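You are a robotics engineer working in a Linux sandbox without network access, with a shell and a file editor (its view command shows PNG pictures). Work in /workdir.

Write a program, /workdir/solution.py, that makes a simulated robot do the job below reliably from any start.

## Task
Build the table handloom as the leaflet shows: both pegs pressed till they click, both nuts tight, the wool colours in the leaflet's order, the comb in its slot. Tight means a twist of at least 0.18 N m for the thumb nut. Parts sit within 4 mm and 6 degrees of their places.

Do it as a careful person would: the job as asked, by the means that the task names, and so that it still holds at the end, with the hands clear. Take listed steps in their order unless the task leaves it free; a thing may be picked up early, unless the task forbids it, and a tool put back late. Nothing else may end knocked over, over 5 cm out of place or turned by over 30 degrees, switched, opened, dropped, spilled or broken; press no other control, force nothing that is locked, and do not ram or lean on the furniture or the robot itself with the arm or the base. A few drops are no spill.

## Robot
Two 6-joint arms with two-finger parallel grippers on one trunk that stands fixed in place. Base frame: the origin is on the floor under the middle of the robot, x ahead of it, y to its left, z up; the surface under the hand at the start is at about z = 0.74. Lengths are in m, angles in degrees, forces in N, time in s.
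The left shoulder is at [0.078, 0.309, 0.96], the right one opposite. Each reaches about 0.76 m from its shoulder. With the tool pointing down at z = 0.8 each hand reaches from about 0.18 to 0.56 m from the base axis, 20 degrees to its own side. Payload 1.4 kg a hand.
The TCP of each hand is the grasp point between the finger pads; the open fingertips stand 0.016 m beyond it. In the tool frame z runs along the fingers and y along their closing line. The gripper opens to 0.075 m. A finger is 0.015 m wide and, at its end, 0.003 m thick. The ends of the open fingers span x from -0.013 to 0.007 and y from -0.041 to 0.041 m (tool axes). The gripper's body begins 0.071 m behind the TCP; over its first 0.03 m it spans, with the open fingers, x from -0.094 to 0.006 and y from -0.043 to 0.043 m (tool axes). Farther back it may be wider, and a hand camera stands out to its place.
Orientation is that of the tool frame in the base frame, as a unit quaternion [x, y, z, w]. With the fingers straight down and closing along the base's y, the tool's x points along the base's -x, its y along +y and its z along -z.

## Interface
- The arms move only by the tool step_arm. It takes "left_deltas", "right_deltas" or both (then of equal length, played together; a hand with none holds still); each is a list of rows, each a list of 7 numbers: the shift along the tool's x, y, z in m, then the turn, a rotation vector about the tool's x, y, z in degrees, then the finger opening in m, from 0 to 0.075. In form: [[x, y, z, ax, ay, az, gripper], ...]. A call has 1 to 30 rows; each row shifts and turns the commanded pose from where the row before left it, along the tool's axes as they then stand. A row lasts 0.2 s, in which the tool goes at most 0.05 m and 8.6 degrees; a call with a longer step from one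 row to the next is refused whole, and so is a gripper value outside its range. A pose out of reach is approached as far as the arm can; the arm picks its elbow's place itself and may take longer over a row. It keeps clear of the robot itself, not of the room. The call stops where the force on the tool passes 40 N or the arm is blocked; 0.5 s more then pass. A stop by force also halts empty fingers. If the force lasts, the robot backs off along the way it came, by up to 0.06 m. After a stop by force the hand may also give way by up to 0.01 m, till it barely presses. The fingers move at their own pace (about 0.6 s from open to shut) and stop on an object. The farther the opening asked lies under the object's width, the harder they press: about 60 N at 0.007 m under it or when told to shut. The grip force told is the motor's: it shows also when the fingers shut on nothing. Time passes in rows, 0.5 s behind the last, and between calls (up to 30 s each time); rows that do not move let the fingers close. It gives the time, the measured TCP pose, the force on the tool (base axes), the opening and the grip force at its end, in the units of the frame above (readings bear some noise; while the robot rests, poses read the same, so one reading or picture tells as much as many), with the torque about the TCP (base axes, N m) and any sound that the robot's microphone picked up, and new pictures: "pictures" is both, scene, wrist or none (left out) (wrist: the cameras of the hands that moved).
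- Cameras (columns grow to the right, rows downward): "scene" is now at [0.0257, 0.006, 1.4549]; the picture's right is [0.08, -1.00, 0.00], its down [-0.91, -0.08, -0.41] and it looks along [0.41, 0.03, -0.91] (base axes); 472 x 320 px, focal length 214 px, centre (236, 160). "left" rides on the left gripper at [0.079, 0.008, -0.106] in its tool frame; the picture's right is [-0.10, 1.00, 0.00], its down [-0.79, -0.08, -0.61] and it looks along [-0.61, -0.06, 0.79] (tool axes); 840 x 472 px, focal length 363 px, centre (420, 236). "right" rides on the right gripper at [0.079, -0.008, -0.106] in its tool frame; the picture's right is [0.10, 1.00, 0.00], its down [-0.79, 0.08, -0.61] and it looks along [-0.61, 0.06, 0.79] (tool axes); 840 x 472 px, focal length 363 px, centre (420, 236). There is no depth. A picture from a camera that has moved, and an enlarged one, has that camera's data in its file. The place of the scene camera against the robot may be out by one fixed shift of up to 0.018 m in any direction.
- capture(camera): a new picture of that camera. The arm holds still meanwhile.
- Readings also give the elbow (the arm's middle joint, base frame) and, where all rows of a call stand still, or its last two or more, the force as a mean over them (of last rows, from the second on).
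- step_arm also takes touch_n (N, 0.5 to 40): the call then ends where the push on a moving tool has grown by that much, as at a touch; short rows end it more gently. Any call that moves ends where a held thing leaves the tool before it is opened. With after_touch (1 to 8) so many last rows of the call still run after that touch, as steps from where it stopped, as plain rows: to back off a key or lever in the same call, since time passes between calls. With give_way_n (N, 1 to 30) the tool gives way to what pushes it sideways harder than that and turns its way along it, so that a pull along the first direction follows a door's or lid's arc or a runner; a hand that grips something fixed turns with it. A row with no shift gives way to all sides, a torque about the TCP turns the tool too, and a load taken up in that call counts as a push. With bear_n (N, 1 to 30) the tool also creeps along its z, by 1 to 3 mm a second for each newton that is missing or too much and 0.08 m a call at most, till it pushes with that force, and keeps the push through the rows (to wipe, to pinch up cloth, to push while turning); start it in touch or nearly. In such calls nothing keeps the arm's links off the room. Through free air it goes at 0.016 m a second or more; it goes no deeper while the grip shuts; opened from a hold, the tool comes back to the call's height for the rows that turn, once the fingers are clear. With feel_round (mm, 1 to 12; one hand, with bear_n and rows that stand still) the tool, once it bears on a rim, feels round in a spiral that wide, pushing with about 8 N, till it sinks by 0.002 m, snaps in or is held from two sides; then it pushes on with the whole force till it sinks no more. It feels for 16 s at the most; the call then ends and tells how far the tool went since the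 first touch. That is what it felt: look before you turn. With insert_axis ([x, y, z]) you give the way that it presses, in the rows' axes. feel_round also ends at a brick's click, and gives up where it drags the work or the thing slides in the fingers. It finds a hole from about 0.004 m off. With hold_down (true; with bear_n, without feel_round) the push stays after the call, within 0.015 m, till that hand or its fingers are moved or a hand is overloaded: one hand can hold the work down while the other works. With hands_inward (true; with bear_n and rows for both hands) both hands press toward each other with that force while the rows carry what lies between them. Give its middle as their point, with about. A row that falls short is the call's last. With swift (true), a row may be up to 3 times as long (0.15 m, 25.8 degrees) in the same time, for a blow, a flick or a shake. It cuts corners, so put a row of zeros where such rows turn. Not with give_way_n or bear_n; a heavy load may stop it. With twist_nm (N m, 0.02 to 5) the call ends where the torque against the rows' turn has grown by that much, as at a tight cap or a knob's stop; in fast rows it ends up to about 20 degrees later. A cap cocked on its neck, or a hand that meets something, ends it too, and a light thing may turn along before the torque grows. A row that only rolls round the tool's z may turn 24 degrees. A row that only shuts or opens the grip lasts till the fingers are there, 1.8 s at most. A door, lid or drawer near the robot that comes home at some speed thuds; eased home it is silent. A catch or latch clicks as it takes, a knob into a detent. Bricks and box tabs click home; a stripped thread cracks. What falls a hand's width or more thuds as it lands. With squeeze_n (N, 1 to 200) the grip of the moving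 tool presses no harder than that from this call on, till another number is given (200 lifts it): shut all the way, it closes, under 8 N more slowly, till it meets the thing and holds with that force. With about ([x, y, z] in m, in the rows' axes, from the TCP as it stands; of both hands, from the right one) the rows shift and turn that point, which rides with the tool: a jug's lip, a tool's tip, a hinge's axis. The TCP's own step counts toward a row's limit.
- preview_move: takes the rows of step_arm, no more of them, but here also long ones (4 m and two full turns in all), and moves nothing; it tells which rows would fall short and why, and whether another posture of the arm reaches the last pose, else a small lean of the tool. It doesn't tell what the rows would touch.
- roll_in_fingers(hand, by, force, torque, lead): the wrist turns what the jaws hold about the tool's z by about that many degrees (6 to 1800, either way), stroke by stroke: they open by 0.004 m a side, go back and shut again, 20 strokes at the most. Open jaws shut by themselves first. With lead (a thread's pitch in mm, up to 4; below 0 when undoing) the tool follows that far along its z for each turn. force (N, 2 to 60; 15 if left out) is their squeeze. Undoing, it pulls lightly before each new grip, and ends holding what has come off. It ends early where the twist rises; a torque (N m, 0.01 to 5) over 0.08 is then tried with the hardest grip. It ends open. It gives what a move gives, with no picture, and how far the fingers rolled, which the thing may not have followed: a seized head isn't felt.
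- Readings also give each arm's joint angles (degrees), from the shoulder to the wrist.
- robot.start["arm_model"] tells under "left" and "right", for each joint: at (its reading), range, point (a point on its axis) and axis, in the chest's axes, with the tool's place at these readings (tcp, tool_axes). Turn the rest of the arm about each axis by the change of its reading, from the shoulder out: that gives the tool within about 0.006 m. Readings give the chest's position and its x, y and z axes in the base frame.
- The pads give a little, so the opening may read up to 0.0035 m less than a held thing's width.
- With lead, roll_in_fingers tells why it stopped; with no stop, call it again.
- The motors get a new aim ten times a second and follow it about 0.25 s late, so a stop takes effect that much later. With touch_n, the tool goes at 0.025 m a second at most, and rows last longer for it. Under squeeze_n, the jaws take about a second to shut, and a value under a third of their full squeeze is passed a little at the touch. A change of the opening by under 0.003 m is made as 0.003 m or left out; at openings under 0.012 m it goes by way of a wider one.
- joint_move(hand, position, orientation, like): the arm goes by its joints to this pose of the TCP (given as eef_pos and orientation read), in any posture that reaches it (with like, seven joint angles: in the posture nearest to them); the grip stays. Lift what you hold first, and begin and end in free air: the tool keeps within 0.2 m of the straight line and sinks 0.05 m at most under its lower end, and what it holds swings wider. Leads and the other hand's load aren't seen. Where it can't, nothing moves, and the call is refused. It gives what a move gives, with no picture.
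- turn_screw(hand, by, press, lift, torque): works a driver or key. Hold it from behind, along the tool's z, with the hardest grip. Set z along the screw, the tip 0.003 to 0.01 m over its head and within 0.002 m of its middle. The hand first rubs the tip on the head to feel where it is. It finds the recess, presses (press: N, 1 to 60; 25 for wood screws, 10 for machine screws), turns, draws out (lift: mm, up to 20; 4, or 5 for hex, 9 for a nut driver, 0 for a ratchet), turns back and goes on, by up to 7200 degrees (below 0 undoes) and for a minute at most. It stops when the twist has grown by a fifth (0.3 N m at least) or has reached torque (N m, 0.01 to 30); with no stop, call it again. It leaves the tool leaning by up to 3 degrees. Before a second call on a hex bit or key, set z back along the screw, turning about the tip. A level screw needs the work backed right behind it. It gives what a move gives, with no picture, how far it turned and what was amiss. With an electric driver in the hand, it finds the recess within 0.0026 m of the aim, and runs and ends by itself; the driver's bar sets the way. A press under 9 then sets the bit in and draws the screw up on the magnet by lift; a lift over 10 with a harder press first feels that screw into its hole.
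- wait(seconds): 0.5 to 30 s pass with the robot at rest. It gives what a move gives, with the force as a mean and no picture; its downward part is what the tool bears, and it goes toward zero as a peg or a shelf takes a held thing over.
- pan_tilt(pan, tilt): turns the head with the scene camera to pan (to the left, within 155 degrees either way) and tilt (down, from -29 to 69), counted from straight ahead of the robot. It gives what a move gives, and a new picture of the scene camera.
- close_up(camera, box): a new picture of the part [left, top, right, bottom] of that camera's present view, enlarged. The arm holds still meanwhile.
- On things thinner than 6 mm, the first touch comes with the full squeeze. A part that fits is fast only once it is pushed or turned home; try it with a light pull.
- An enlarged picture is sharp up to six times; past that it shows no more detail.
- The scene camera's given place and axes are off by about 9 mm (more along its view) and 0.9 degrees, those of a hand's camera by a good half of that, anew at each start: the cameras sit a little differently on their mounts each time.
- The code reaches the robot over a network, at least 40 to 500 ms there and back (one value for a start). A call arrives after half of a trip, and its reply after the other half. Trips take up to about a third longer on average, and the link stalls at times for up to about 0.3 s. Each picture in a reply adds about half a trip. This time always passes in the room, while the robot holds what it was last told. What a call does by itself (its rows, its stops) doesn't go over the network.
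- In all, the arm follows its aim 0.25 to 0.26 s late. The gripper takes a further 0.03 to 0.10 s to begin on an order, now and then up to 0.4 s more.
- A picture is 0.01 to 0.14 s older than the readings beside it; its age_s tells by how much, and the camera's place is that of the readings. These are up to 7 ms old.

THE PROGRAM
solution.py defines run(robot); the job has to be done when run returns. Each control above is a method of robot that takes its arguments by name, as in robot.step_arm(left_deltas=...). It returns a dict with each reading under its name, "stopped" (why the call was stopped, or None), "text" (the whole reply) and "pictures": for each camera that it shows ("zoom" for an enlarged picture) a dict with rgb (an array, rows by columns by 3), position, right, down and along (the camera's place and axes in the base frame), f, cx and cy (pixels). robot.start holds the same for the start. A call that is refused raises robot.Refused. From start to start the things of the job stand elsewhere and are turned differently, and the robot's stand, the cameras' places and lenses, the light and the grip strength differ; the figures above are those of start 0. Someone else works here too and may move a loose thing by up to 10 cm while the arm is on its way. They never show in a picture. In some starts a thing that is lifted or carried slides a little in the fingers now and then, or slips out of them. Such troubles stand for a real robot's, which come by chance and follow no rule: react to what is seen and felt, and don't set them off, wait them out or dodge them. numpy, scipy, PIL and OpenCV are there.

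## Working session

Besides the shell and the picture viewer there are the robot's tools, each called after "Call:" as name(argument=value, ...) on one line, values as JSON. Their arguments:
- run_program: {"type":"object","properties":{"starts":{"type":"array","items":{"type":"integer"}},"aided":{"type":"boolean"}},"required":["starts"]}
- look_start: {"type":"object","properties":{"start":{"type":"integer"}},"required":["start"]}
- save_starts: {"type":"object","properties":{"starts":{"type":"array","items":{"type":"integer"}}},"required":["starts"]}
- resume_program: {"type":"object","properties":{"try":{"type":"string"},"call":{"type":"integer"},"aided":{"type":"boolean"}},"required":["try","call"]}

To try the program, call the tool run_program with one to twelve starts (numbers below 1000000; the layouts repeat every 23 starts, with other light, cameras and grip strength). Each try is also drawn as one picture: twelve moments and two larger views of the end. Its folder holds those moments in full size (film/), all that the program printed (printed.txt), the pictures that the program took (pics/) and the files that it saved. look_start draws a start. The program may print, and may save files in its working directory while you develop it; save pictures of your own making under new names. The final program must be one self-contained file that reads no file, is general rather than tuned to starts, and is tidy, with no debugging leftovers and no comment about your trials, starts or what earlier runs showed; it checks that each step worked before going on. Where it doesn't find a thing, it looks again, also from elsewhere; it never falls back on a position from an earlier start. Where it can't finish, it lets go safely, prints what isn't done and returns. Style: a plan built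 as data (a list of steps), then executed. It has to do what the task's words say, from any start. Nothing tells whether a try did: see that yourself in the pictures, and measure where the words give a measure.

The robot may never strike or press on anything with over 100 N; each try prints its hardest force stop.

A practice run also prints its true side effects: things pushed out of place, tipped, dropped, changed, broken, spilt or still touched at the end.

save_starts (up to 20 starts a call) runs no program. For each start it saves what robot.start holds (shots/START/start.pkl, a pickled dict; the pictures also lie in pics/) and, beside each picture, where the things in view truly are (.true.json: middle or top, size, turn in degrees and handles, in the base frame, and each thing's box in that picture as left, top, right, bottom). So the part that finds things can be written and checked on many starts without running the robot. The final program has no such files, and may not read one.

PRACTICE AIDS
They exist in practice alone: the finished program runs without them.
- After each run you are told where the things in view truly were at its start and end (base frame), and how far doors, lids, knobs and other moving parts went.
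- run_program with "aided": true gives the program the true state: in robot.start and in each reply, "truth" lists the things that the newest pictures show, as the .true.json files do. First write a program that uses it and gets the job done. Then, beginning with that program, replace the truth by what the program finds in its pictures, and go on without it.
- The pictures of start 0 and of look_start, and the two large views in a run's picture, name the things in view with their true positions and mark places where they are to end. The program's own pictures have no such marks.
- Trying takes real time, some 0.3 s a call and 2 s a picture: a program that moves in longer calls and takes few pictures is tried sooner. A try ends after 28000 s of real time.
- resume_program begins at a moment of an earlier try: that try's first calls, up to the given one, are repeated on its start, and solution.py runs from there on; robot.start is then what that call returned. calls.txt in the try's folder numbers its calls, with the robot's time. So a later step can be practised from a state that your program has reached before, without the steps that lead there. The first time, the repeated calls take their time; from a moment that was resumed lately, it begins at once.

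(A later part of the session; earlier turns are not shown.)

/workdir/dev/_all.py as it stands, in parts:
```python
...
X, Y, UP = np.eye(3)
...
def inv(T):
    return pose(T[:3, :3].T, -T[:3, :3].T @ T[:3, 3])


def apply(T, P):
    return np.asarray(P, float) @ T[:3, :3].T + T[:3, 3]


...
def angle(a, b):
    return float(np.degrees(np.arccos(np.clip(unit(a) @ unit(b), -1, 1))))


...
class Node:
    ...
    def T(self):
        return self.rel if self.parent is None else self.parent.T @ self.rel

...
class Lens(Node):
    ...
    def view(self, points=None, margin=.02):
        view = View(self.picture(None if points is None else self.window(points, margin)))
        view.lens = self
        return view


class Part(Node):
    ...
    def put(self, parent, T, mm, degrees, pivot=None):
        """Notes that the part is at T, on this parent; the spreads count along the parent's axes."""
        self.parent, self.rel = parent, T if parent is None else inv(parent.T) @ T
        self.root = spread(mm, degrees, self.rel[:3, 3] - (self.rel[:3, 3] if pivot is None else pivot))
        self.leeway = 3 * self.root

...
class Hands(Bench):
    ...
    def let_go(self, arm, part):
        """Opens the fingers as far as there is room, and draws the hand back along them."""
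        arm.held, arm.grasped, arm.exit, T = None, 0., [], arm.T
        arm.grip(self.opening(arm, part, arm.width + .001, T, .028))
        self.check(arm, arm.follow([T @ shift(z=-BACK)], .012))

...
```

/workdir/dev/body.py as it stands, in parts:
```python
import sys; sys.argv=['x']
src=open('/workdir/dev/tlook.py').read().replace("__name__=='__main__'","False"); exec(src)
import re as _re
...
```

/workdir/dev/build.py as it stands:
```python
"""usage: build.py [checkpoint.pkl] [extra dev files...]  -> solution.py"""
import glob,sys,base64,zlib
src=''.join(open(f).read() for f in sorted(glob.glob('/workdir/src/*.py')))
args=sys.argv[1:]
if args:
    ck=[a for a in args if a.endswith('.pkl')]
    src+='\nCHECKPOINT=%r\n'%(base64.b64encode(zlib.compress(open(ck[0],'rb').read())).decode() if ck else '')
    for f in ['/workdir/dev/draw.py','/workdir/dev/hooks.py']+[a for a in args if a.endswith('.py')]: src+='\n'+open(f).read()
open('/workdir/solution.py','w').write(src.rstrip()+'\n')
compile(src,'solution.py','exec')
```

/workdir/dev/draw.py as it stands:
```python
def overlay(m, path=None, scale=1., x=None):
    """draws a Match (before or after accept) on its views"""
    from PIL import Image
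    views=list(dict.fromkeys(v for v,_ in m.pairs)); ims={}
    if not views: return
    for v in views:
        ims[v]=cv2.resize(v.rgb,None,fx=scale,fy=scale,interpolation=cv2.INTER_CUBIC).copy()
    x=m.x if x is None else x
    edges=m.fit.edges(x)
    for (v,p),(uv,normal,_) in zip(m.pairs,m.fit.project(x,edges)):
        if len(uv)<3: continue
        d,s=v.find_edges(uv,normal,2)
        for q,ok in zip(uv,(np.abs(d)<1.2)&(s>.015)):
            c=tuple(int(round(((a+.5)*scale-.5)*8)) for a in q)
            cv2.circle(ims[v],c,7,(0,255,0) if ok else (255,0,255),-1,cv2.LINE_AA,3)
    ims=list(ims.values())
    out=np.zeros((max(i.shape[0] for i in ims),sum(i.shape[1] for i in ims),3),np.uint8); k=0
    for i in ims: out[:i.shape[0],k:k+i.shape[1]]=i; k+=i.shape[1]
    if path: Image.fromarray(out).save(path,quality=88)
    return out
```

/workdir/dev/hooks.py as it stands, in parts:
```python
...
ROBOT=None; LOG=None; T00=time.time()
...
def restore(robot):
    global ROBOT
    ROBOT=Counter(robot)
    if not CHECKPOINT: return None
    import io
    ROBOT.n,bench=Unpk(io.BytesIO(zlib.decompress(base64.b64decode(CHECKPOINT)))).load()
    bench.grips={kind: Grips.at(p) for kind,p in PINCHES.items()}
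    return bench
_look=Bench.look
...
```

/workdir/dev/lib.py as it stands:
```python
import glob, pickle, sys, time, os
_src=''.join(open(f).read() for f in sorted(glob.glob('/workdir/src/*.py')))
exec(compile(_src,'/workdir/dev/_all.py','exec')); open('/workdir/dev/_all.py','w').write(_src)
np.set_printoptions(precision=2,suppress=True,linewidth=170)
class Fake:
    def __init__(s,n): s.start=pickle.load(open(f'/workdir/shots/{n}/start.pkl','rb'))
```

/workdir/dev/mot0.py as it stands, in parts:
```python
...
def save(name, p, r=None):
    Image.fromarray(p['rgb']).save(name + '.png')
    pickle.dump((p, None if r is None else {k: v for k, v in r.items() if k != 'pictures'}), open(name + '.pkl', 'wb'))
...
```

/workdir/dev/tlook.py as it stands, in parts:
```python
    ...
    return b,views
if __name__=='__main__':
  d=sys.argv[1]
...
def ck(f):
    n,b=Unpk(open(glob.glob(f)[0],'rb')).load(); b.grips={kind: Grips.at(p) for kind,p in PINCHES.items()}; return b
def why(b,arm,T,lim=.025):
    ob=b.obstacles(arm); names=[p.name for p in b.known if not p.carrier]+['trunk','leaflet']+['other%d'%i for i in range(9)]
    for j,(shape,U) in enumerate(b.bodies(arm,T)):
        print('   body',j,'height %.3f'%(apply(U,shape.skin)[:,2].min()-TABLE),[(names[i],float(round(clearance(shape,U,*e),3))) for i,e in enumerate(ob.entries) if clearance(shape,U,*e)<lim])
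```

Call:
run_program(starts=[23,24,26,27,32,33], aided=true)

```text
start 23: the program ran to its end; ended at 2332 s after 1629 calls; force stops 0; side effects: none; picture: runs/037_start23/film.png
truly, at the start (base frame, m): loom base middle [0.548, 0.055, 0.767], turned -99.0 degrees; warp beam middle [0.501, -0.165, 0.757], turned -1.0 degrees; red heddle rod middle [0.501, -0.212, 0.754], turned -1.0 degrees; warp beam middle [0.5, -0.258, 0.757], turned -1.0 degrees; loom upright middle [0.547, 0.465, 0.754], turned -93.0 degrees; loom upright middle [0.537, 0.377, 0.754], turned -93.0 degrees; bobbin rail middle [0.489, 0.286, 0.766], turned -7.0 degrees; red wool bobbin middle [0.604, -0.314, 0.764], turned -91.0 degrees; blue wool bobbin middle [0.444, -0.311, 0.764], turned -91.0 degrees; cream wool bobbin middle [0.523, -0.373, 0.764], turned -91.0 degrees; green wool bobbin middle [0.603, -0.374, 0.764], turned -91.0 degrees; yellow wool bobbin middle [0.443, -0.372, 0.764], turned -91.0 degrees; black wool bobbin middle [0.524, -0.312, 0.764], turned -91.0 degrees; small beating comb middle [0.371, 0.392, 0.755], turned 173.0 degrees; warping peg middle [0.364, -0.31, 0.77], turned -91.0 degrees; thumb nut middle [0.369, 0.496, 0.755], turned -97.0 degrees
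truly, at the end (base frame, m): loom base middle [0.362, 0.021, 0.767], turned -91.0 degrees; warp beam middle [0.37, 0.019, 0.801], turned 89.0 degrees; red heddle rod middle [0.37, 0.019, 0.845], turned 89.0 degrees; warp beam middle [0.371, 0.019, 0.889], turned 89.0 degrees; loom upright middle [0.382, -0.089, 0.843], turned -91.0 degrees; loom upright middle [0.386, 0.13, 0.843], turned -91.0 degrees; bobbin rail middle [0.397, 0.02, 0.932], turned -91.0 degrees; red wool bobbin middle [0.398, 0.087, 0.944], turned -10.0 degrees; blue wool bobbin middle [0.398, 0.06, 0.944], turned -2.0 degrees; cream wool bobbin middle [0.398, 0.033, 0.944], turned 65.0 degrees; green wool bobbin middle [0.397, 0.006, 0.944], turned 22.0 degrees; yellow wool bobbin middle [0.397, -0.021, 0.944], turned 171.0 degrees; black wool bobbin middle [0.396, -0.048, 0.944], turned -23.0 degrees; small beating comb middle [0.301, 0.022, 0.789], turned -91.0 degrees; warping peg middle [0.304, 0.107, 0.801], turned -16.0 degrees; thumb nut middle [0.399, 0.129, 0.935], turned -130.0 degrees
calls 1629 real 2133 troubles ['32 base?', 'D:peg', '331 peg?', 'D:bobbin', '1313 yellow bobbin?', 'D:comb', '1480 comb?']

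start 24: the program ran to its end; ended at 322 s after 181 calls; force stops 0; side effects: none; picture: runs/037_start24/film.png
truly, at the start (base frame, m): loom base middle [0.526, 0.107, 0.767], turned -63.0 degrees; warp beam middle [0.465, -0.117, 0.757], turned -1.0 degrees; red heddle rod middle [0.464, -0.163, 0.754], turned -1.0 degrees; warp beam middle [0.463, -0.21, 0.757], turned -1.0 degrees; loom upright middle [0.551, 0.519, 0.754], turned -86.0 degrees; loom upright middle [0.55, 0.431, 0.754], turned -86.0 degrees; bobbin rail middle [0.513, 0.335, 0.766], turned -1.0 degrees; red wool bobbin middle [0.566, -0.266, 0.764], turned -91.0 degrees; blue wool bobbin middle [0.406, -0.263, 0.764], turned -91.0 degrees; cream wool bobbin middle [0.485, -0.325, 0.764], turned -91.0 degrees; green wool bobbin middle [0.565, -0.327, 0.764], turned -91.0 degrees; yellow wool bobbin middle [0.405, -0.323, 0.764], turned -91.0 degrees; black wool bobbin middle [0.486, -0.264, 0.764], turned -91.0 degrees; small beating comb middle [0.384, 0.427, 0.755], turned 179.0 degrees; warping peg middle [0.326, -0.261, 0.77], turned -91.0 degrees; thumb nut middle [0.37, 0.53, 0.755], turned -91.0 degrees
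truly, at the end (base frame, m): loom base middle [0.382, 0.068, 0.767], turned -93.0 degrees; warp beam middle [0.439, -0.133, 0.757], turned -1.0 degrees; red heddle rod middle [0.464, -0.163, 0.754], turned -1.0 degrees; warp beam middle [0.463, -0.21, 0.757], turned -1.0 degrees; loom upright middle [0.551, 0.519, 0.754], turned -86.0 degrees; loom upright middle [0.602, 0.183, 0.748], turned -179.0 degrees; bobbin rail middle [0.513, 0.335, 0.766], turned -1.0 degrees; red wool bobbin middle [0.566, -0.266, 0.764], turned -91.0 degrees; blue wool bobbin middle [0.406, -0.263, 0.764], turned -91.0 degrees; cream wool bobbin middle [0.485, -0.325, 0.764], turned -91.0 degrees; green wool bobbin middle [0.565, -0.327, 0.764], turned -91.0 degrees; yellow wool bobbin middle [0.405, -0.323, 0.764], turned -91.0 degrees; black wool bobbin middle [0.486, -0.264, 0.764], turned -91.0 degrees; small beating comb middle [0.384, 0.427, 0.755], turned 179.0 degrees; warping peg middle [0.326, -0.261, 0.77], turned -91.0 degrees; thumb nut middle [0.37, 0.53, 0.755], turned -91.0 degrees
Stopped at 3 ('stand_upright', 1) no hand can bring the upright to its place
calls 181 real 381 troubles ['D:upright', '82 upright?', '117 no hand can bring upright to its place', '129 no hand can bring upright to its place', '139 no hand can bring upright to its place', '149 no hand can bring upright to its place', '159 no hand can bring upright to its place', '169 no hand can bring upright to its place']

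start 26: the program ran to its end; ended at 1069 s after 541 calls; force stops 0; side effects: none; picture: runs/037_start26/film.png
truly, at the start (base frame, m): loom base middle [0.61, 0.033, 0.767], turned -93.0 degrees; warp beam middle [0.507, -0.206, 0.757], turned 2.0 degrees; red heddle rod middle [0.509, -0.252, 0.754], turned 2.0 degrees; warp beam middle [0.511, -0.299, 0.757], turned 2.0 degrees; loom upright middle [0.576, 0.426, 0.754], turned -88.0 degrees; loom upright middle [0.574, 0.338, 0.754], turned -88.0 degrees; bobbin rail middle [0.535, 0.243, 0.766], turned -2.0 degrees; red wool bobbin middle [0.618, -0.348, 0.764], turned -88.0 degrees; blue wool bobbin middle [0.458, -0.355, 0.764], turned -88.0 degrees; cream wool bobbin middle [0.54, -0.412, 0.764], turned -88.0 degrees; green wool bobbin middle [0.62, -0.408, 0.764], turned -88.0 degrees; yellow wool bobbin middle [0.46, -0.415, 0.764], turned -88.0 degrees; black wool bobbin middle [0.538, -0.351, 0.764], turned -88.0 degrees; small beating comb middle [0.407, 0.337, 0.755], turned 178.0 degrees; warping peg middle [0.378, -0.358, 0.77], turned -88.0 degrees; thumb nut middle [0.396, 0.44, 0.755], turned -92.0 degrees
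truly, at the end (base frame, m): loom base middle [0.399, -0.006, 0.767], turned -90.0 degrees; warp beam middle [0.507, -0.215, 0.757], turned 2.0 degrees; red heddle rod middle [0.509, -0.252, 0.754], turned 2.0 degrees; warp beam middle [0.511, -0.299, 0.757], turned 2.0 degrees; loom upright middle [0.489, -0.133, 0.78], turned 0.0 degrees; loom upright middle [0.421, 0.104, 0.843], turned -90.0 degrees; bobbin rail middle [0.535, 0.243, 0.766], turned -2.0 degrees; red wool bobbin middle [0.618, -0.348, 0.764], turned -88.0 degrees; blue wool bobbin middle [0.458, -0.355, 0.764], turned -88.0 degrees; cream wool bobbin middle [0.54, -0.412, 0.764], turned -88.0 degrees; green wool bobbin middle [0.62, -0.408, 0.764], turned -88.0 degrees; yellow wool bobbin middle [0.46, -0.415, 0.764], turned -88.0 degrees; black wool bobbin middle [0.538, -0.351, 0.764], turned -88.0 degrees; small beating comb middle [0.407, 0.337, 0.755], turned 178.0 degrees; warping peg middle [0.378, -0.358, 0.77], turned -88.0 degrees; thumb nut middle [0.396, 0.44, 0.755], turned -92.0 degrees
Stopped at 4 ('stand_upright', -1) the upright has been moved
calls 541 real 1020 troubles ['151 upright?', 'D:upright', '189 upright?', '286 upright?', '336 fingers have not got upright', '353 upright has been moved', '402 upright?', '491 upright?']

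start 27: the program ran to its end; ended at 2294 s after 1684 calls; force stops 0; side effects: none; picture: runs/037_start27/film.png
truly, at the start (base frame, m): loom base middle [0.582, 0.041, 0.767], turned -84.0 degrees; warp beam middle [0.483, -0.166, 0.757], turned 2.0 degrees; red heddle rod middle [0.484, -0.212, 0.754], turned 2.0 degrees; warp beam middle [0.486, -0.259, 0.757], turned 2.0 degrees; loom upright middle [0.549, 0.469, 0.754], turned -99.0 degrees; loom upright middle [0.529, 0.383, 0.754], turned -99.0 degrees; bobbin rail middle [0.473, 0.297, 0.766], turned -13.0 degrees; red wool bobbin middle [0.593, -0.308, 0.764], turned -88.0 degrees; blue wool bobbin middle [0.434, -0.315, 0.764], turned -88.0 degrees; cream wool bobbin middle [0.516, -0.372, 0.764], turned -88.0 degrees; yellow wool bobbin middle [0.436, -0.375, 0.764], turned -88.0 degrees; black wool bobbin middle [0.513, -0.311, 0.764], turned -88.0 degrees; small beating comb middle [0.366, 0.415, 0.755], turned 167.0 degrees; warping peg middle [0.354, -0.318, 0.77], turned -88.0 degrees; thumb nut middle [0.374, 0.518, 0.755], turned -103.0 degrees; warping peg middle [0.356, -0.378, 0.77], turned -88.0 degrees
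truly, at the end (base frame, m): loom base middle [0.365, 0.018, 0.767], turned -90.0 degrees; warp beam middle [0.373, 0.019, 0.801], turned 90.0 degrees; red heddle rod middle [0.373, 0.019, 0.845], turned 90.0 degrees; warp beam middle [0.374, 0.019, 0.889], turned 90.0 degrees; loom upright middle [0.387, -0.092, 0.843], turned -90.0 degrees; loom upright middle [0.386, 0.128, 0.843], turned -90.0 degrees; bobbin rail middle [0.401, 0.018, 0.932], turned -90.0 degrees; red wool bobbin middle [0.4, 0.086, 0.944], turned -21.0 degrees; blue wool bobbin middle [0.4, 0.058, 0.944], turned 47.0 degrees; cream wool bobbin middle [0.4, 0.031, 0.944], turned 31.0 degrees; green wool bobbin middle [0.515, -0.156, 0.761], turned -51.0 degrees; yellow wool bobbin middle [0.436, -0.375, 0.764], turned -88.0 degrees; black wool bobbin middle [0.514, -0.311, 0.764], turned -88.0 degrees; small beating comb middle [0.366, 0.415, 0.755], turned 167.0 degrees; warping peg middle [0.305, 0.103, 0.8], turned -27.0 degrees; thumb nut middle [0.4, 0.128, 0.935], turned 173.0 degrees
Stopped at 18 ('set_bobbin', 'green', 3) the green bobbin does not go home
calls 1684 real 2284 troubles ['D:upright', '82 upright?', 'D:nut', '665 nut?', 'D:bobbin', '1288 green bobbin?', '1370 green bobbin does not go home', '1420 green bobbin does not go home', '1468 green bobbin does not go home', '1518 green bobbin does not go home', '1561 green bobbin does not go home', '1618 green bobbin does not go home']

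start 32: the program ran to its end; ended at 3090 s after 2104 calls; force stops 0; side effects: none; picture: runs/037_start32/film.png
truly, at the start (base frame, m): loom base middle [0.542, 0.082, 0.767], turned -87.0 degrees; warp beam middle [0.49, -0.174, 0.757], turned 0.0 degrees; red heddle rod middle [0.49, -0.22, 0.754], turned 0.0 degrees; warp beam middle [0.491, -0.267, 0.757], turned 0.0 degrees; loom upright middle [0.521, 0.462, 0.754], turned -86.0 degrees; loom upright middle [0.521, 0.374, 0.754], turned -86.0 degrees; bobbin rail middle [0.485, 0.277, 0.766], turned 0.0 degrees; red wool bobbin middle [0.596, -0.32, 0.764], turned -90.0 degrees; blue wool bobbin middle [0.436, -0.321, 0.764], turned -90.0 degrees; cream wool bobbin middle [0.516, -0.381, 0.764], turned -90.0 degrees; green wool bobbin middle [0.596, -0.381, 0.764], turned -90.0 degrees; yellow wool bobbin middle [0.436, -0.381, 0.764], turned -90.0 degrees; black wool bobbin middle [0.516, -0.321, 0.764], turned -90.0 degrees; small beating comb middle [0.355, 0.368, 0.755], turned 180.0 degrees; warping peg middle [0.356, -0.321, 0.77], turned -90.0 degrees; thumb nut middle [0.34, 0.471, 0.755], turned -90.0 degrees
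truly, at the end (base frame, m): loom base middle [0.388, 0.008, 0.767], turned -94.0 degrees; warp beam middle [0.397, 0.008, 0.801], turned 86.0 degrees; red heddle rod middle [0.395, 0.006, 0.845], turned 86.0 degrees; warp beam middle [0.396, 0.007, 0.889], turned 86.0 degrees; loom upright middle [0.402, -0.103, 0.843], turned -94.0 degrees; loom upright middle [0.417, 0.117, 0.843], turned -95.0 degrees; bobbin rail middle [0.423, 0.006, 0.932], turned -94.0 degrees; red wool bobbin middle [0.428, 0.073, 0.944], turned -74.0 degrees; blue wool bobbin middle [0.426, 0.046, 0.944], turned 37.0 degrees; cream wool bobbin middle [0.424, 0.019, 0.944], turned 62.0 degrees; green wool bobbin middle [0.422, -0.008, 0.944], turned 20.0 degrees; yellow wool bobbin middle [0.42, -0.035, 0.944], turned -26.0 degrees; small beating comb middle [0.355, 0.368, 0.755], turned 180.0 degrees; warping peg middle [0.334, 0.097, 0.801], turned -18.0 degrees; thumb nut middle [0.431, 0.116, 0.935], turned 147.0 degrees; warping peg middle [0.323, -0.072, 0.8], turned -49.0 degrees
Stopped at 20 ('set_bobbin', 'black', 5) the black bobbin is not where it was
calls 2104 real 2571 troubles ['D:nut', '637 nut?', 'D:bobbin', '1060 red bobbin?', 'D:bobbin', '1177 blue bobbin?', 'D:bobbin', '1332 green bobbin?', 'D:bobbin', '1492 black bobbin?', '1585 black bobbin?', '1685 black bobbin?', '1763 black bobbin?', '1850 black bobbin?', '1932 black bobbin?', '2011 black bobbin?']

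start 33: the program ran to its end; ended at 2273 s after 1562 calls; force stops 0; side effects: none; picture: runs/037_start33/film.png
truly, at the start (base frame, m): loom base middle [0.558, 0.05, 0.767], turned -74.0 degrees; warp beam middle [0.487, -0.175, 0.757], turned 4.0 degrees; red heddle rod middle [0.49, -0.221, 0.754], turned 4.0 degrees; warp beam middle [0.493, -0.268, 0.757], turned 4.0 degrees; loom upright middle [0.522, 0.456, 0.754], turned -83.0 degrees; loom upright middle [0.527, 0.368, 0.754], turned -83.0 degrees; bobbin rail middle [0.496, 0.27, 0.766], turned 3.0 degrees; red wool bobbin middle [0.602, -0.314, 0.764], turned -86.0 degrees; blue wool bobbin middle [0.442, -0.325, 0.764], turned -86.0 degrees; cream wool bobbin middle [0.526, -0.38, 0.764], turned -86.0 degrees; green wool bobbin middle [0.606, -0.375, 0.764], turned -86.0 degrees; yellow wool bobbin middle [0.446, -0.385, 0.764], turned -86.0 degrees; black wool bobbin middle [0.522, -0.32, 0.764], turned -86.0 degrees; small beating comb middle [0.361, 0.353, 0.755], turned -177.0 degrees; warping peg middle [0.362, -0.33, 0.77], turned -86.0 degrees; thumb nut middle [0.34, 0.455, 0.755], turned -87.0 degrees
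truly, at the end (base frame, m): loom base middle [0.359, 0.006, 0.767], turned -90.0 degrees; warp beam middle [0.366, 0.006, 0.801], turned 89.0 degrees; red heddle rod middle [0.366, 0.006, 0.845], turned 89.0 degrees; warp beam middle [0.367, 0.006, 0.889], turned 89.0 degrees; loom upright middle [0.379, -0.103, 0.843], turned -90.0 degrees; loom upright middle [0.381, 0.115, 0.843], turned -90.0 degrees; bobbin rail middle [0.394, 0.006, 0.932], turned -91.0 degrees; red wool bobbin middle [0.394, 0.073, 0.944], turned 33.0 degrees; blue wool bobbin middle [0.394, 0.047, 0.944], turned 77.0 degrees; cream wool bobbin middle [0.394, 0.019, 0.944], turned 4.0 degrees; green wool bobbin middle [0.393, -0.008, 0.944], turned 20.0 degrees; yellow wool bobbin middle [0.393, -0.034, 0.944], turned 48.0 degrees; black wool bobbin middle [0.393, -0.062, 0.944], turned 65.0 degrees; small beating comb middle [0.297, 0.007, 0.789], turned -91.0 degrees; warping peg middle [0.299, 0.092, 0.801], turned -27.0 degrees; thumb nut middle [0.393, -0.103, 0.935], turned -160.0 degrees
calls 1562 real 2108 troubles ['D:heddle', '420 heddle?', '516 heddle?']
```

```bash
cd /workdir && grep -h -E 'DROPPED' runs/037_start*/log.txt | cut -c1-90; grep -E 'offset|pinch|set_down|examine|!!!' runs/037_start27/log.txt | awk -F'[][]' '$2>1285 && $2<1422' | cut -c1-150; ls runs/037_start27/o13[5-7]*.jpg
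```

```text
[331] DROPPED peg at (loom frame) [  10.  -382.    72.4] width 0.0
[1313] DROPPED yellow bobbin at (loom frame) [  94.2 -347.9   96.3] width 0.0
[1480] DROPPED comb at (loom frame) [138.  131.2 178.4] width 0.0
[82] DROPPED upright at (loom frame) [215.7 109.5 154.6] width 0.0
[189] DROPPED upright at (loom frame) [  83.9 -119.5  280.4] width 0.0
[82] DROPPED upright at (loom frame) [172.3 190.9 115.8] width 0.0
[665] DROPPED nut at (loom frame) [163.1 103.4 174.5] width 0.0
[1288] DROPPED green bobbin at (loom frame) [ 167.  -169.2  160.1] width 0.0
[637] DROPPED nut at (loom frame) [  1.9 448.6  64.7] width 0.0
[1060] DROPPED red bobbin at (loom frame) [138.8 -43.6 213.4] width 0.0
[1177] DROPPED blue bobbin at (loom frame) [  78.2 -304.7   74.3] width 0.0
[1332] DROPPED green bobbin at (loom frame) [ 149.7 -121.1  181. ] width 0.0
[1492] DROPPED black bobbin at (loom frame) [  85.7 -186.   214.7] width 0.0
[420] DROPPED heddle at (loom frame) [  81.  -106.8  215.1] width 0.0
[1288] !!! TROUBLE Missing('the green bobbin is not where it was') check:1464 <- travel:2486 <- placing:1942 <- __enter__:141 <- set_bobbin:2111
[1306]    examine green bobbin [((504, -166, 756), (0, 1, 0)), ((508, -153, 745), (0, 0, 1)), ((502, -161, 756), (0, 1, 0))]
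[1312]    examined green bobbin (array([ 520.2, -160.1,  758.2]), array([ 0., 10., -0.]))
[1325]    pinch right green bobbin tilt 39 width 20.6 of 22.0
[1336]    offset green bobbin [ 0.8 -0.5 39.9 -1.7 -0.3  0.2]
[1340]    offset green bobbin [-0.8  1.1 25.  -0.6  0.1  0.1]
[1343]    offset green bobbin [-0.8  1.1 24.9 -0.6  0.1  0.1]
[1348]    offset green bobbin [-1.   1.7 19.5 -0.1  0.2  0.3]
[1352]    offset green bobbin [ 0.   0.1 18.9  0.   0.   0.2]
[1356]    offset green bobbin [ 0.4 -0.1 11.   0.1 -0.   0.2]
[1361]    offset green bobbin [ 0.2 -0.2  6.4  0.2 -0.4  0.2]
[1365]    offset green bobbin [ 0.5 -0.1  6.2  0.1 -0.1  0.1]
[1369]    offset green bobbin [ 0.5 -0.1  6.1  0.  -0.   0.1]
[1370] !!! TROUBLE Trouble('the green bobbin does not go home') lower:1921 <- set_bobbin:2113 <- carry_out:2254
[1386]    offset green bobbin [ 1.4 -0.7 32.7  0.   0.7 -0.1]
[1391]    offset green bobbin [ 1.1 -0.7 24.4 -0.  -0.1 -0.2]
[1394]    offset green bobbin [ 1.1 -0.7 24.4 -0.  -0.  -0.2]
[1398]    offset green bobbin [ 0.1 -0.6 19.4  0.1 -0.1 -0.1]
[1402]    offset green bobbin [-1.2  0.2 14.4  0.2 -0.4  0.3]
[1406]    offset green bobbin [ 0.2 -0.2 12.5 -0.4 -0.2 -0.3]
[1411]    offset green bobbin [-0.6 -0.1  5.6 -0.2 -0.1 -0.2]
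[1415]    offset green bobbin [-0.6  0.   4.9 -0.5 -0.1 -0.2]
[1419]    offset green bobbin [-0.6  0.1  4.8 -0.7 -0.3 -0.2]
[1420] !!! TROUBLE Trouble('the green bobbin does not go home') lower:1921 <- set_bobbin:2113 <- carry_out:2254
runs/037_start27/o135.jpg
runs/037_start27/o1352.jpg
runs/037_start27/o1356.jpg
runs/037_start27/o1361.jpg
runs/037_start27/o1365.jpg
runs/037_start27/o1369.jpg
runs/037_start27/o1375.jpg
```

```bash
cd /workdir && grep -E 'offset|pinch|set_down|examine|!!!|recovered' runs/037_start32/log.txt | awk -F'[][]' '$2>1488 && $2<1690' | cut -c1-170; ls runs/037_start32/film
```

```text
[1492] !!! TROUBLE Missing('the black bobbin is not where it was') check:1464 <- travel:2486 <- placing:1942 <- __enter__:141 <- set_bobbin:2111
[1512]    examine black bobbin [((738, 44, 740), (0, 0, 1))]
[1517]    examined black bobbin None
[1536]    examine black bobbin [((439, -399, 756), (0, 1, 0)), ((454, -399, 756), (0, 1, 0)), ((426, -399, 756), (0, 1, 0))]
[1541]    examined black bobbin None
[1548]    examine black bobbin [((739, 41, 740), (0, 0, 1)), ((752, 32, 740), (0, 0, 1))]
[1553]    examined black bobbin None
[1553]    examine black bobbin [((723, -115, 750), (0, 1, 0))]
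[1559]    examined black bobbin None
[1566]    examine black bobbin [((739, 36, 740), (0, 0, 1)), ((737, 11, 750), (0, 1, 0)), ((754, 41, 740), (0, 0, 1)), ((735, 67, 750), (0, 1, 0))]
[1572]    examined black bobbin None
[1572]    examine black bobbin [((754, -123, 739), (0, 0, 1))]
[1577]    examined black bobbin None
[1577]    examine black bobbin [((775, 43, 750), (0, 1, 0))]
[1582]    examined black bobbin None
[1585] recovered; unknown: ['black bobbin']
[1585] !!! TROUBLE Missing('the black bobbin is not where it was') loose:1928 <- set_bobbin:2109 <- carry_out:2254
[1596]    examine black bobbin [((732, 53, 740), (0, 0, 1))]
[1602]    examined black bobbin None
[1606]    examine black bobbin [((735, 45, 740), (0, 0, 1))]
[1611]    examined black bobbin None
[1618]    examine black bobbin [((458, -2, 776), (0, 0, 1))]
[1623]    examined black bobbin None
[1636]    examine black bobbin [((439, -399, 756), (0, 1, 0)), ((452, -399, 756), (0, 1, 0)), ((431, -399, 756), (0, 1, 0))]
[1641]    examined black bobbin None
[1648]    examine black bobbin [((738, 41, 739), (0, 0, 1))]
[1653]    examined black bobbin None
[1653]    examine black bobbin [((723, -115, 750), (0, 1, 0)), ((724, -120, 750), (0, 1, 0))]
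[1659]    examined black bobbin None
[1659]    examine black bobbin [((763, -133, 750), (0, 1, 0))]
[1664]    examined black bobbin None
[1671]    examine black bobbin [((729, 18, 750), (0, 1, 0)), ((736, 10, 750), (0, 1, 0)), ((773, 41, 750), (0, 1, 0))]
[1677]    examined black bobbin None
[1677]    examine black bobbin [((749, -77, 740), (0, 0, 1)), ((746, -40, 740), (0, 0, 1))]
[1682]    examined black bobbin None
[1685] recovered; unknown: ['black bobbin']
[1685] !!! TROUBLE Missing('the black bobbin is not where it was') loose:1928 <- set_bobbin:2109 <- carry_out:2254
00_0s.png
01_60s.png
02_153s.png
03_244s.png
04_484s.png
05_756s.png
06_1040s.png
07_1281s.png
08_1757s.png
09_2164s.png
10_2821s.png
11_3090s.png
```

```bash
cd /workdir && python - <<'EOF'
from PIL import Image
a=Image.open('runs/037_start27/o1369.jpg'); b=Image.open('runs/037_start32/film/11_3090s.png').convert('RGB'); print(a.size,b.size)
a.thumbnail((1100,600)); b.thumbnail((900,600))
im=Image.new('RGB',(max(a.width,b.width),a.height+b.height)); im.paste(a,(0,0)); im.paste(b,(0,a.height)); im.save('v/x.jpg',quality=88)
EOF
grep -E 'heard' runs/037_start32/log.txt | tail -3 | cut -c1-200
```

```text
(2152, 472) (640, 400)
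[1059]   call 1059 step_arm {} | heard: thud
[1331]   call 1331 step_arm {} | heard: thud
[1491]   call 1491 step_arm {} | heard: thud, thud
```

View /workdir/v/x.jpg

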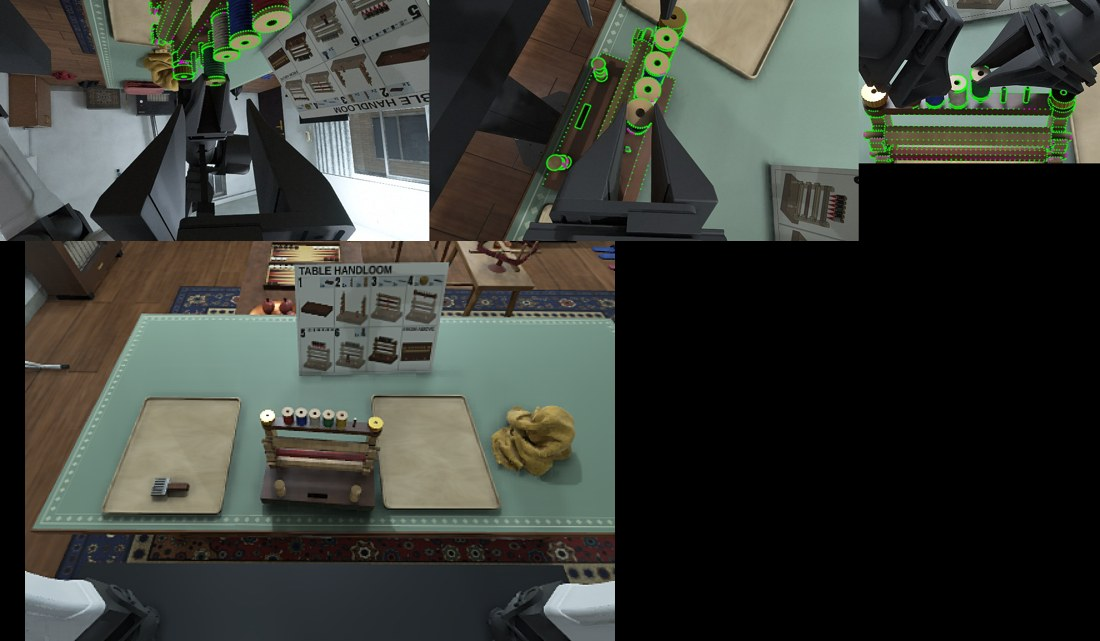

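```bash
cd /workdir && cat > /tmp/t.py <<'EOF'
import sys; sys.argv=['x']
exec(open('/workdir/dev/tlook.py').read().replace("__name__=='__main__'","False"))
np.set_printoptions(precision=3)
b=ck('runs/037_start27/ck_1369_look.pkl'); arm=b.arms[1]; print('tilt',angle(arm.T[:3,2],-UP),arm.T[:3,:3].T,apply(inv(arm.held.T),arm.T[:3,3]),arm.held.T[2,2]); why(b,arm,arm.T,.012)
b=ck('runs/037_start24/ck_1[12]?_look.pkl')
for p in b.known:
    if p.kind in('upright','base'): print(p.name,p.middle,p.T[:3,:3].T.round(1).tolist())
print([p.name for p in b.parts if p not in b.known])
EOF
python /tmp/t.py; grep -E 'examine|recovered|!!!|route' runs/037_start24/log.txt | head -8 | cut -c1-170;  grep -E 'examine|recovered|!!!|pinch' runs/037_start26/log.txt | awk -F'[][]' '$2>185 && $2<360' | cut -c1-170; python - <<'EOF'
from PIL import Image
import glob
ims=[Image.open(sorted(glob.glob(f'/workdir/runs/037_start{n}/film/*'))[k]).convert('RGB').crop((120,60,560,300)) for n,k in((24,-1),(26,6),(26,-1))]
im=Image.new('RGB',(1320,240))
for i,a in enumerate(ims): im.paste(a,(440*i,0))
im.save('/workdir/v/x.jpg',quality=90)
EOF
```

```text
tilt 50.400029469651535 [[-0.188  0.61   0.77 ]
 [ 0.963  0.268  0.022]
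 [-0.193  0.746 -0.637]] [-0.     0.007 -0.005] -0.9999821158570513
   body 0 height 0.211 [('cream bobbin', 0.011), ('nut', 0.008)]
   body 1 height 0.205 [('cream bobbin', 0.005), ('rail', -0.007)]
   body 2 height 0.351 []
   body 3 height 0.347 []
   body 4 height 0.274 []
base [0.374 0.059 0.767] [[1.0, -0.0, -0.0], [0.0, 1.0, -0.0], [0.0, 0.0, 1.0]]
upright [0.542 0.513 0.754] [[0.0, 1.0, 0.0], [-0.0, -0.0, 1.0], [1.0, -0.0, 0.0]]
['upright']
[82] !!! TROUBLE Missing('the upright is not where it was') check:1464 <- travel:2486 <- hand_over:1720 <- fetch:1831 <- placing:1939
[100]    examine beam [((431, -142, 757), (0, 0, 1)), ((449, -142, 757), (0, 0, 1)), ((462, -143, 757), (0, 0, 1))]
[105]    examined beam (array([ 431.2, -142.6,  757.9]), array([ 0.,  0., 10.]))
[109]    examine upright [((607, 274, 753), (0, 1, 0)), ((605, 267, 754), (0, 1, 0)), ((597, 274, 753), (0, 1, 0)), ((606, 273, 753), (0, -1, 0)), ((604, 106, 753), (0, -
[114]    examined upright (array([593.9, 175.7, 749.3]), array([ 0., 10., -0.]))
[117] recovered; unknown: []
[117] !!! TROUBLE Trouble('no hand can bring the upright to its place') fetch:1836 <- placing:1939 <- __enter__:141 <- stand_upright:2073 <- carry_out:2254
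[129] recovered; unknown: []
[189] !!! TROUBLE Missing('the upright is not where it was') check:1464 <- travel:2486 <- hand_over:1720 <- fetch:1831 <- placing:1939
[206]    examine upright [((410, -44, 817), (1, 0, 0)), ((437, -4, 817), (1, 0, 0)), ((396, -187, 817), (1, 0, 0))]
[211]    examined upright None
[217]    examine upright [((189, -79, 788), (1, 0, 0)), ((294, -215, 788), (1, 0, 0)), ((301, -224, 787), (1, 0, 0)), ((189, -79, 761), (-1, 0, 0)), ((297, -218, 761), (-
[222]    examined upright None
[222]    examine upright [((323, -12, 754), (0, 1, 0)), ((300, 62, 754), (0, 1, 0)), ((249, -94, 753), (0, -1, 0))]
[228]    examined upright None
[228]    examine upright [((306, 17, 754), (0, 1, 0)), ((239, -141, 754), (0, -1, 0))]
[233]    examined upright None
[240]    examine upright [((684, -172, 753), (0, 1, 0)), ((682, -181, 754), (0, 1, 0))]
[246]    examined upright None
[246]    examine upright [((532, 4, 754), (0, 1, 0)), ((515, 37, 760), (-1, 0, 0))]
[251]    examined upright None
[251]    examine upright [((456, 100, 791), (-1, 0, 0))]
[256]    examined upright None
[270]    examine upright [((535, -34, 784), (0, -1, 0))]
[276]    examined upright None
[286] recovered; unknown: ['upright']
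[286] !!! TROUBLE Missing('the upright is not where it was') loose:1928 <- stand_upright:2072 <- carry_out:2254
[294]    examine beam [((515, -207, 757), (0, 0, 1)), ((505, -216, 757), (0, 0, 1)), ((546, -209, 757), (0, 0, 1))]
[300]    examined beam (array([ 515.2, -207.6,  757.8]), array([ 0., -0., 10.]))
[304]    examine upright [((435, -10, 817), (1, 0, 0)), ((436, -4, 818), (1, 0, 0)), ((436, -1, 818), (1, 0, 0))]
[309]    examined upright None
[315]    examine upright [((296, -218, 788), (1, 0, 0)), ((189, -80, 788), (1, 0, 0)), ((196, -88, 788), (1, 0, 0)), ((188, -78, 761), (-1, 0, 0)), ((296, -219, 760), (-1
[320]    examined upright (array([ 242.6, -160. ,  776. ]), array([10., -0., -0.]))
[323] recovered; unknown: []
[336]    pinch right upright tilt 20 width 36.0 of 16.0
[336] !!! TROUBLE Trouble('the fingers have not got the upright') pinch:1644 <- pinch:2406 <- take:1650 <- pick:1660 <- fetch:1829
[347] recovered; unknown: []
[353] !!! TROUBLE Trouble('the upright has been moved') reach:1625 <- take:1649 <- pick:1660 <- fetch:1829 <- placing:1939
```

View /workdir/v/x.jpg

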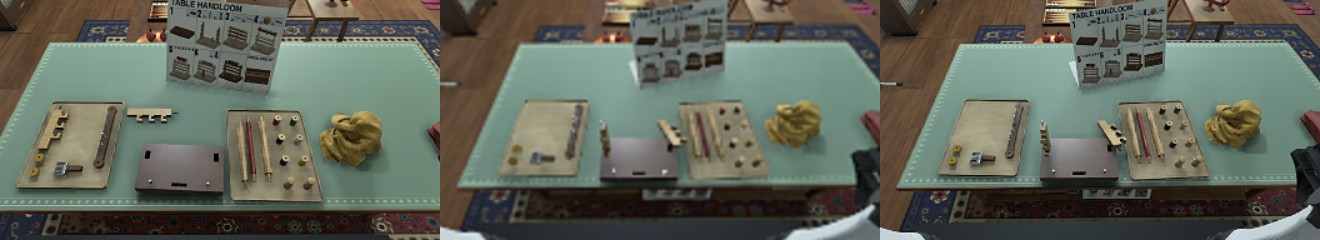

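```bash
cd /workdir && cat > dev/m11.py <<'EOF'

def run(robot):
    from PIL import Image
    b=restore(robot); arm=b.arms[1]; part=arm.held
    Image.fromarray(b.arms[0].lens.view(part.points,.02).rgb).save('a.png')
    part.put(b.base,part.T,1,1); b.let_go(arm,part)
    Image.fromarray(arm.lens.view(part.points,.02).rgb).save('b.png')
    Image.fromarray(b.arms[0].lens.view(part.points,.02).rgb).save('c.png')
    r=ROBOT.capture(camera='scene'); print([t for t in r['truth'] if 'green' in t['name'] or 'cream' in t['name']])
EOF
python dev/build.py runs/037_start27/ck_1369_look.pkl dev/m11.py; grep 'offset green' runs/037_start27/log.txt | awk '{print $1,$7,$8}' | tr '\n' ' ' | cut -c1-900
```

```text
[1336] -0.5 39.9 [1340] 25. -0.6 [1343] 24.9 -0.6 [1348] 19.5 -0.1 [1352] 0.1 18.9 [1356] -0.1 11. [1361] -0.2 6.4 [1365] -0.1 6.2 [1369] -0.1 6.1 [1386] -0.7 32.7 [1391] -0.7 24.4 [1394] -0.7 24.4 [1398] -0.6 19.4 [1402] 14.4 0.2 [1406] -0.2 12.5 [1411] 5.6 -0.2 [1415] 4.9 -0.5 [1419] 4.8 -0.7 [1434] 30.3 -0.2 [1438] 26.4 -0.2 [1441] 26.3 -0.1 [1446] 19. -0. [1450] 18.6 -0.1 [1454] 0. 11.1 [1459] 6. -0. [1463] 5.7 -0.2 [1467] 5. -0.4 [1484] -0.2 32.6 [1488] -0.3 24.9 [1491] -0.3 25. [1496] -0.6 19.5 [1500] -0.5 13.8 [1504] 11.4 -0.3 [1509] 6.1 0.1 [1513] 5.4 -0.3 [1517] 5.1 -0.5 [1532] 29.9 -0.3 [1536] 24.6 -0.2 [1539] 24.6 -0.2 [1543] 0.7 19.5 [1547] 12.6 0.2 [1552] 5.8 -0.1 [1556] 5.2 -0.4 [1560] 5. -0.5 [1575] 31.9 0. [1579] 22.1 0.1 [1582] 22.1 0.1 [1589] 19.2 0.2 [1596] 18. -0.1 [1600] 13.1 0.3 [1604] 11.7 -0.2 [1609] 6.4 0.2 [1613] 5.7 -0.1 [1617] 5.4 -0.3 [1632] -0.9 29.5 [1636] 
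```

Call:
resume_program(try="037_start27", call=1369, aided=true)

```text
start 27: the program ran to its end; ended at 1960 s after 6 calls; force stops 0; side effects: none; picture: runs/038_start27/film.png
truly, at the start (base frame, m): loom base middle [0.582, 0.041, 0.767], turned -84.0 degrees; warp beam middle [0.483, -0.166, 0.757], turned 2.0 degrees; red heddle rod middle [0.484, -0.212, 0.754], turned 2.0 degrees; warp beam middle [0.486, -0.259, 0.757], turned 2.0 degrees; loom upright middle [0.549, 0.469, 0.754], turned -99.0 degrees; loom upright middle [0.529, 0.383, 0.754], turned -99.0 degrees; bobbin rail middle [0.473, 0.297, 0.766], turned -13.0 degrees; red wool bobbin middle [0.593, -0.308, 0.764], turned -88.0 degrees; blue wool bobbin middle [0.434, -0.315, 0.764], turned -88.0 degrees; cream wool bobbin middle [0.516, -0.372, 0.764], turned -88.0 degrees; yellow wool bobbin middle [0.436, -0.375, 0.764], turned -88.0 degrees; black wool bobbin middle [0.513, -0.311, 0.764], turned -88.0 degrees; small beating comb middle [0.366, 0.415, 0.755], turned 167.0 degrees; warping peg middle [0.354, -0.318, 0.77], turned -88.0 degrees; thumb nut middle [0.374, 0.518, 0.755], turned -103.0 degrees; warping peg middle [0.356, -0.378, 0.77], turned -88.0 degrees
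truly, at the end (base frame, m): loom base middle [0.365, 0.018, 0.767], turned -90.0 degrees; warp beam middle [0.372, 0.019, 0.801], turned 90.0 degrees; red heddle rod middle [0.371, 0.019, 0.845], turned 90.0 degrees; warp beam middle [0.372, 0.019, 0.889], turned 90.0 degrees; loom upright middle [0.386, -0.092, 0.843], turned -90.0 degrees; loom upright middle [0.385, 0.128, 0.843], turned -90.0 degrees; bobbin rail middle [0.397, 0.018, 0.932], turned -90.0 degrees; red wool bobbin middle [0.397, 0.086, 0.944], turned -21.0 degrees; blue wool bobbin middle [0.397, 0.058, 0.944], turned 47.0 degrees; cream wool bobbin middle [0.397, 0.031, 0.944], turned 31.0 degrees; green wool bobbin middle [0.396, 0.005, 0.944], turned -100.0 degrees; yellow wool bobbin middle [0.436, -0.375, 0.764], turned -88.0 degrees; black wool bobbin middle [0.514, -0.311, 0.764], turned -88.0 degrees; small beating comb middle [0.366, 0.415, 0.755], turned 167.0 degrees; warping peg middle [0.305, 0.103, 0.8], turned -27.0 degrees; thumb nut middle [0.397, 0.128, 0.935], turned 172.0 degrees
[{'name': 'cream wool bobbin', 'centre': [0.397, 0.031, 0.944], 'size': [0.023, 0.023, 0.036], 'yaw': 31.0, 'tilt': 1, 'foot_top_z': [0.926, 0.962]}, {'name': 'green wool bobbin', 'centre': [0.396, 0.005, 0.944], 'size': [0.023, 0.023, 0.036], 'yaw': -100.0, 'tilt': 1, 'foot_top_z': [0.926, 0.962]}]
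```

```bash
cd /workdir && python - <<'EOF'
from PIL import Image
ims=[Image.open(f'runs/038_start27/{n}.png').convert('RGB') for n in 'abc']
im=Image.new('RGB',(1500,281))
for i,a in enumerate(ims): im.paste(a.resize((500,281)),(500*i,0))
im.save('v/x.jpg',quality=90)
EOF
```

```text
(no output)
```

View /workdir/v/x.jpg

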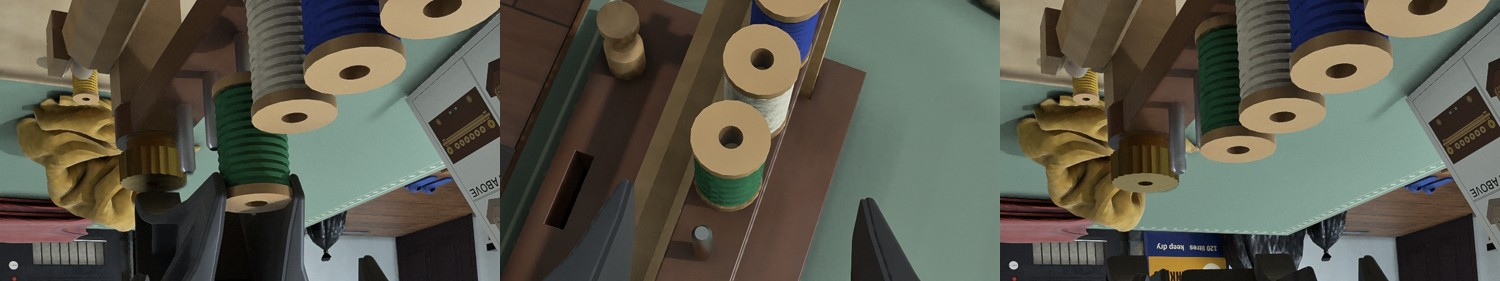

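```bash
cd /workdir && grep -E '^ *15[2-8][0-9]' runs/037_start32/calls.txt | grep capture | cut -c1-60 | head -20 | tr '\n' ';'; ls runs/037_start32/pics | wc -l; ls runs/037_start32/pics | tail -3; grep -E 'look' runs/037_start32/log.txt | awk -F'[][]' '$2>1515 && $2<1586' | cut -c1-50
```

```text
1523 2071.7 s capture;1524 2072.2 s capture;1529 2085.8 s capture;1530 2086.2 s capture;1535 2095.7 s capture;1536 2096.2 s capture;1541 2102.2 s capture;1547 2116.9 s capture;1548 2117.5 s capture;1553 2124.9 s capture;1559 2135.2 s capture;1565 2151.2 s capture;1566 2151.9 s capture;1572 2161.7 s capture;1577 2170.7 s capture;1582 2172.5 s capture;1694
985_left.png
986_zoom.json
986_zoom.png
[1517] look 1517 ['left', 'scene'] OK | l:base=18/
[1523] look 1523 ['right'] OK | r:base=182/0.76 r:
[1529] look 1529 ['left'] OK | l:base=110/0.70 l:b
[1535] look 1535 ['right'] OK | r:base=117/0.71
[1541] look 1541 ['right', 'scene'] OK | r:base=12
[1547] look 1547 ['left'] OK | 
[1553] look 1553 ['left', 'scene'] OK | 
[1559] look 1559 ['right', 'scene'] OK | 
[1565] look 1565 ['right'] OK | 
[1572] look 1572 ['left', 'scene'] OK | l:base=19/
[1577] look 1577 ['right', 'scene'] OK | 
[1582] look 1582 ['left', 'scene'] OK | l:base=19/
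```

```bash
cd /workdir && python - <<'EOF'
from PIL import Image
import glob,os
fs=sorted([f for f in glob.glob('runs/037_start32/pics/*.png') if 1515<int(os.path.basename(f).split('_')[0])<1586 and 'zoom' not in f]); print([os.path.basename(f) for f in fs])
fs=[f for f in fs if int(os.path.basename(f).split('_')[0]) in (1523,1529,1535,1547,1565,1559)]
im=Image.new('RGB',(1500,562))
for i,f in enumerate(fs): im.paste(Image.open(f).convert('RGB').resize((500,281)),(500*(i%3),281*(i//3)))
im.save('v/x.jpg',quality=90)
EOF
```

```text
['1519_right.png', '1523_right.png', '1528_right.png', '1532_right.png', '1538_right.png', '1544_right.png', '1547_right.png', '1553_right.png', '1576_left.png', '1577_left.png', '1583_left.png']
```

View /workdir/v/x.jpg

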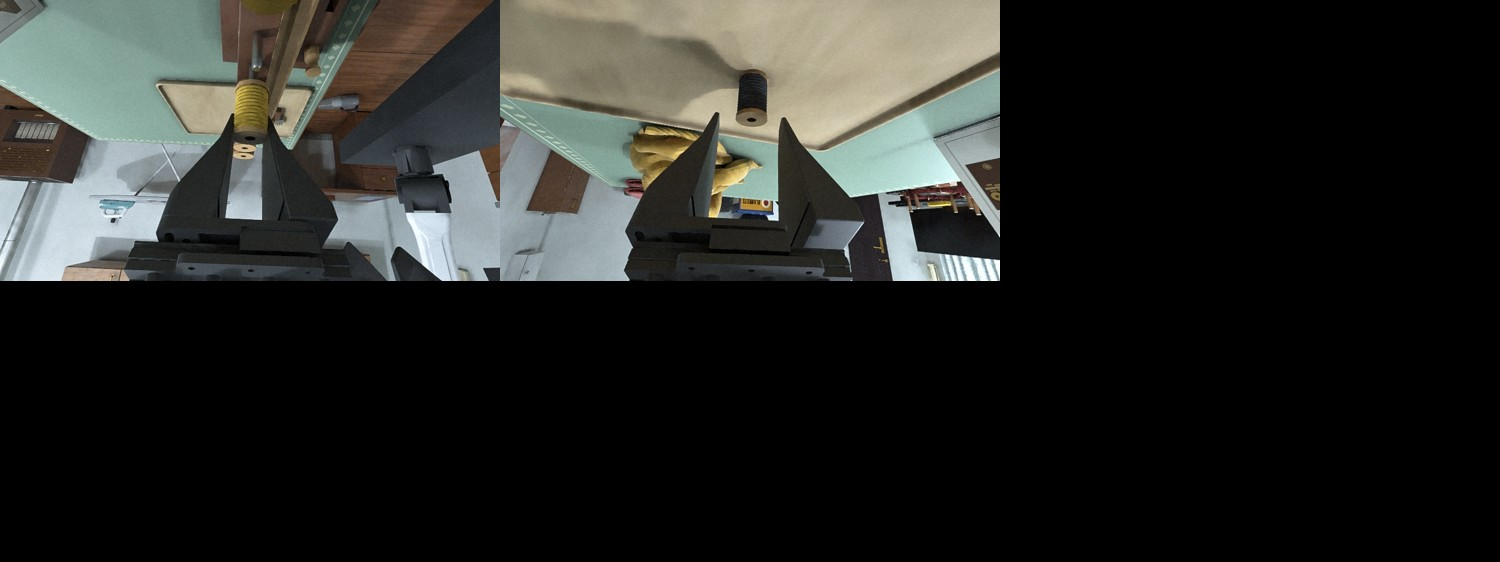

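```bash
cd /workdir && python - <<'EOF'
from PIL import Image
im=Image.new('RGB',(1500,562))
for i,n in enumerate((1523,1529,1535,1547,1565)): im.paste(Image.open(f'runs/037_start32/o{n}.jpg').convert('RGB').resize((500,281)),(500*(i%3),281*(i//3)))
im.save('v/x.jpg',quality=90)
EOF
```

```text
(no output)
```

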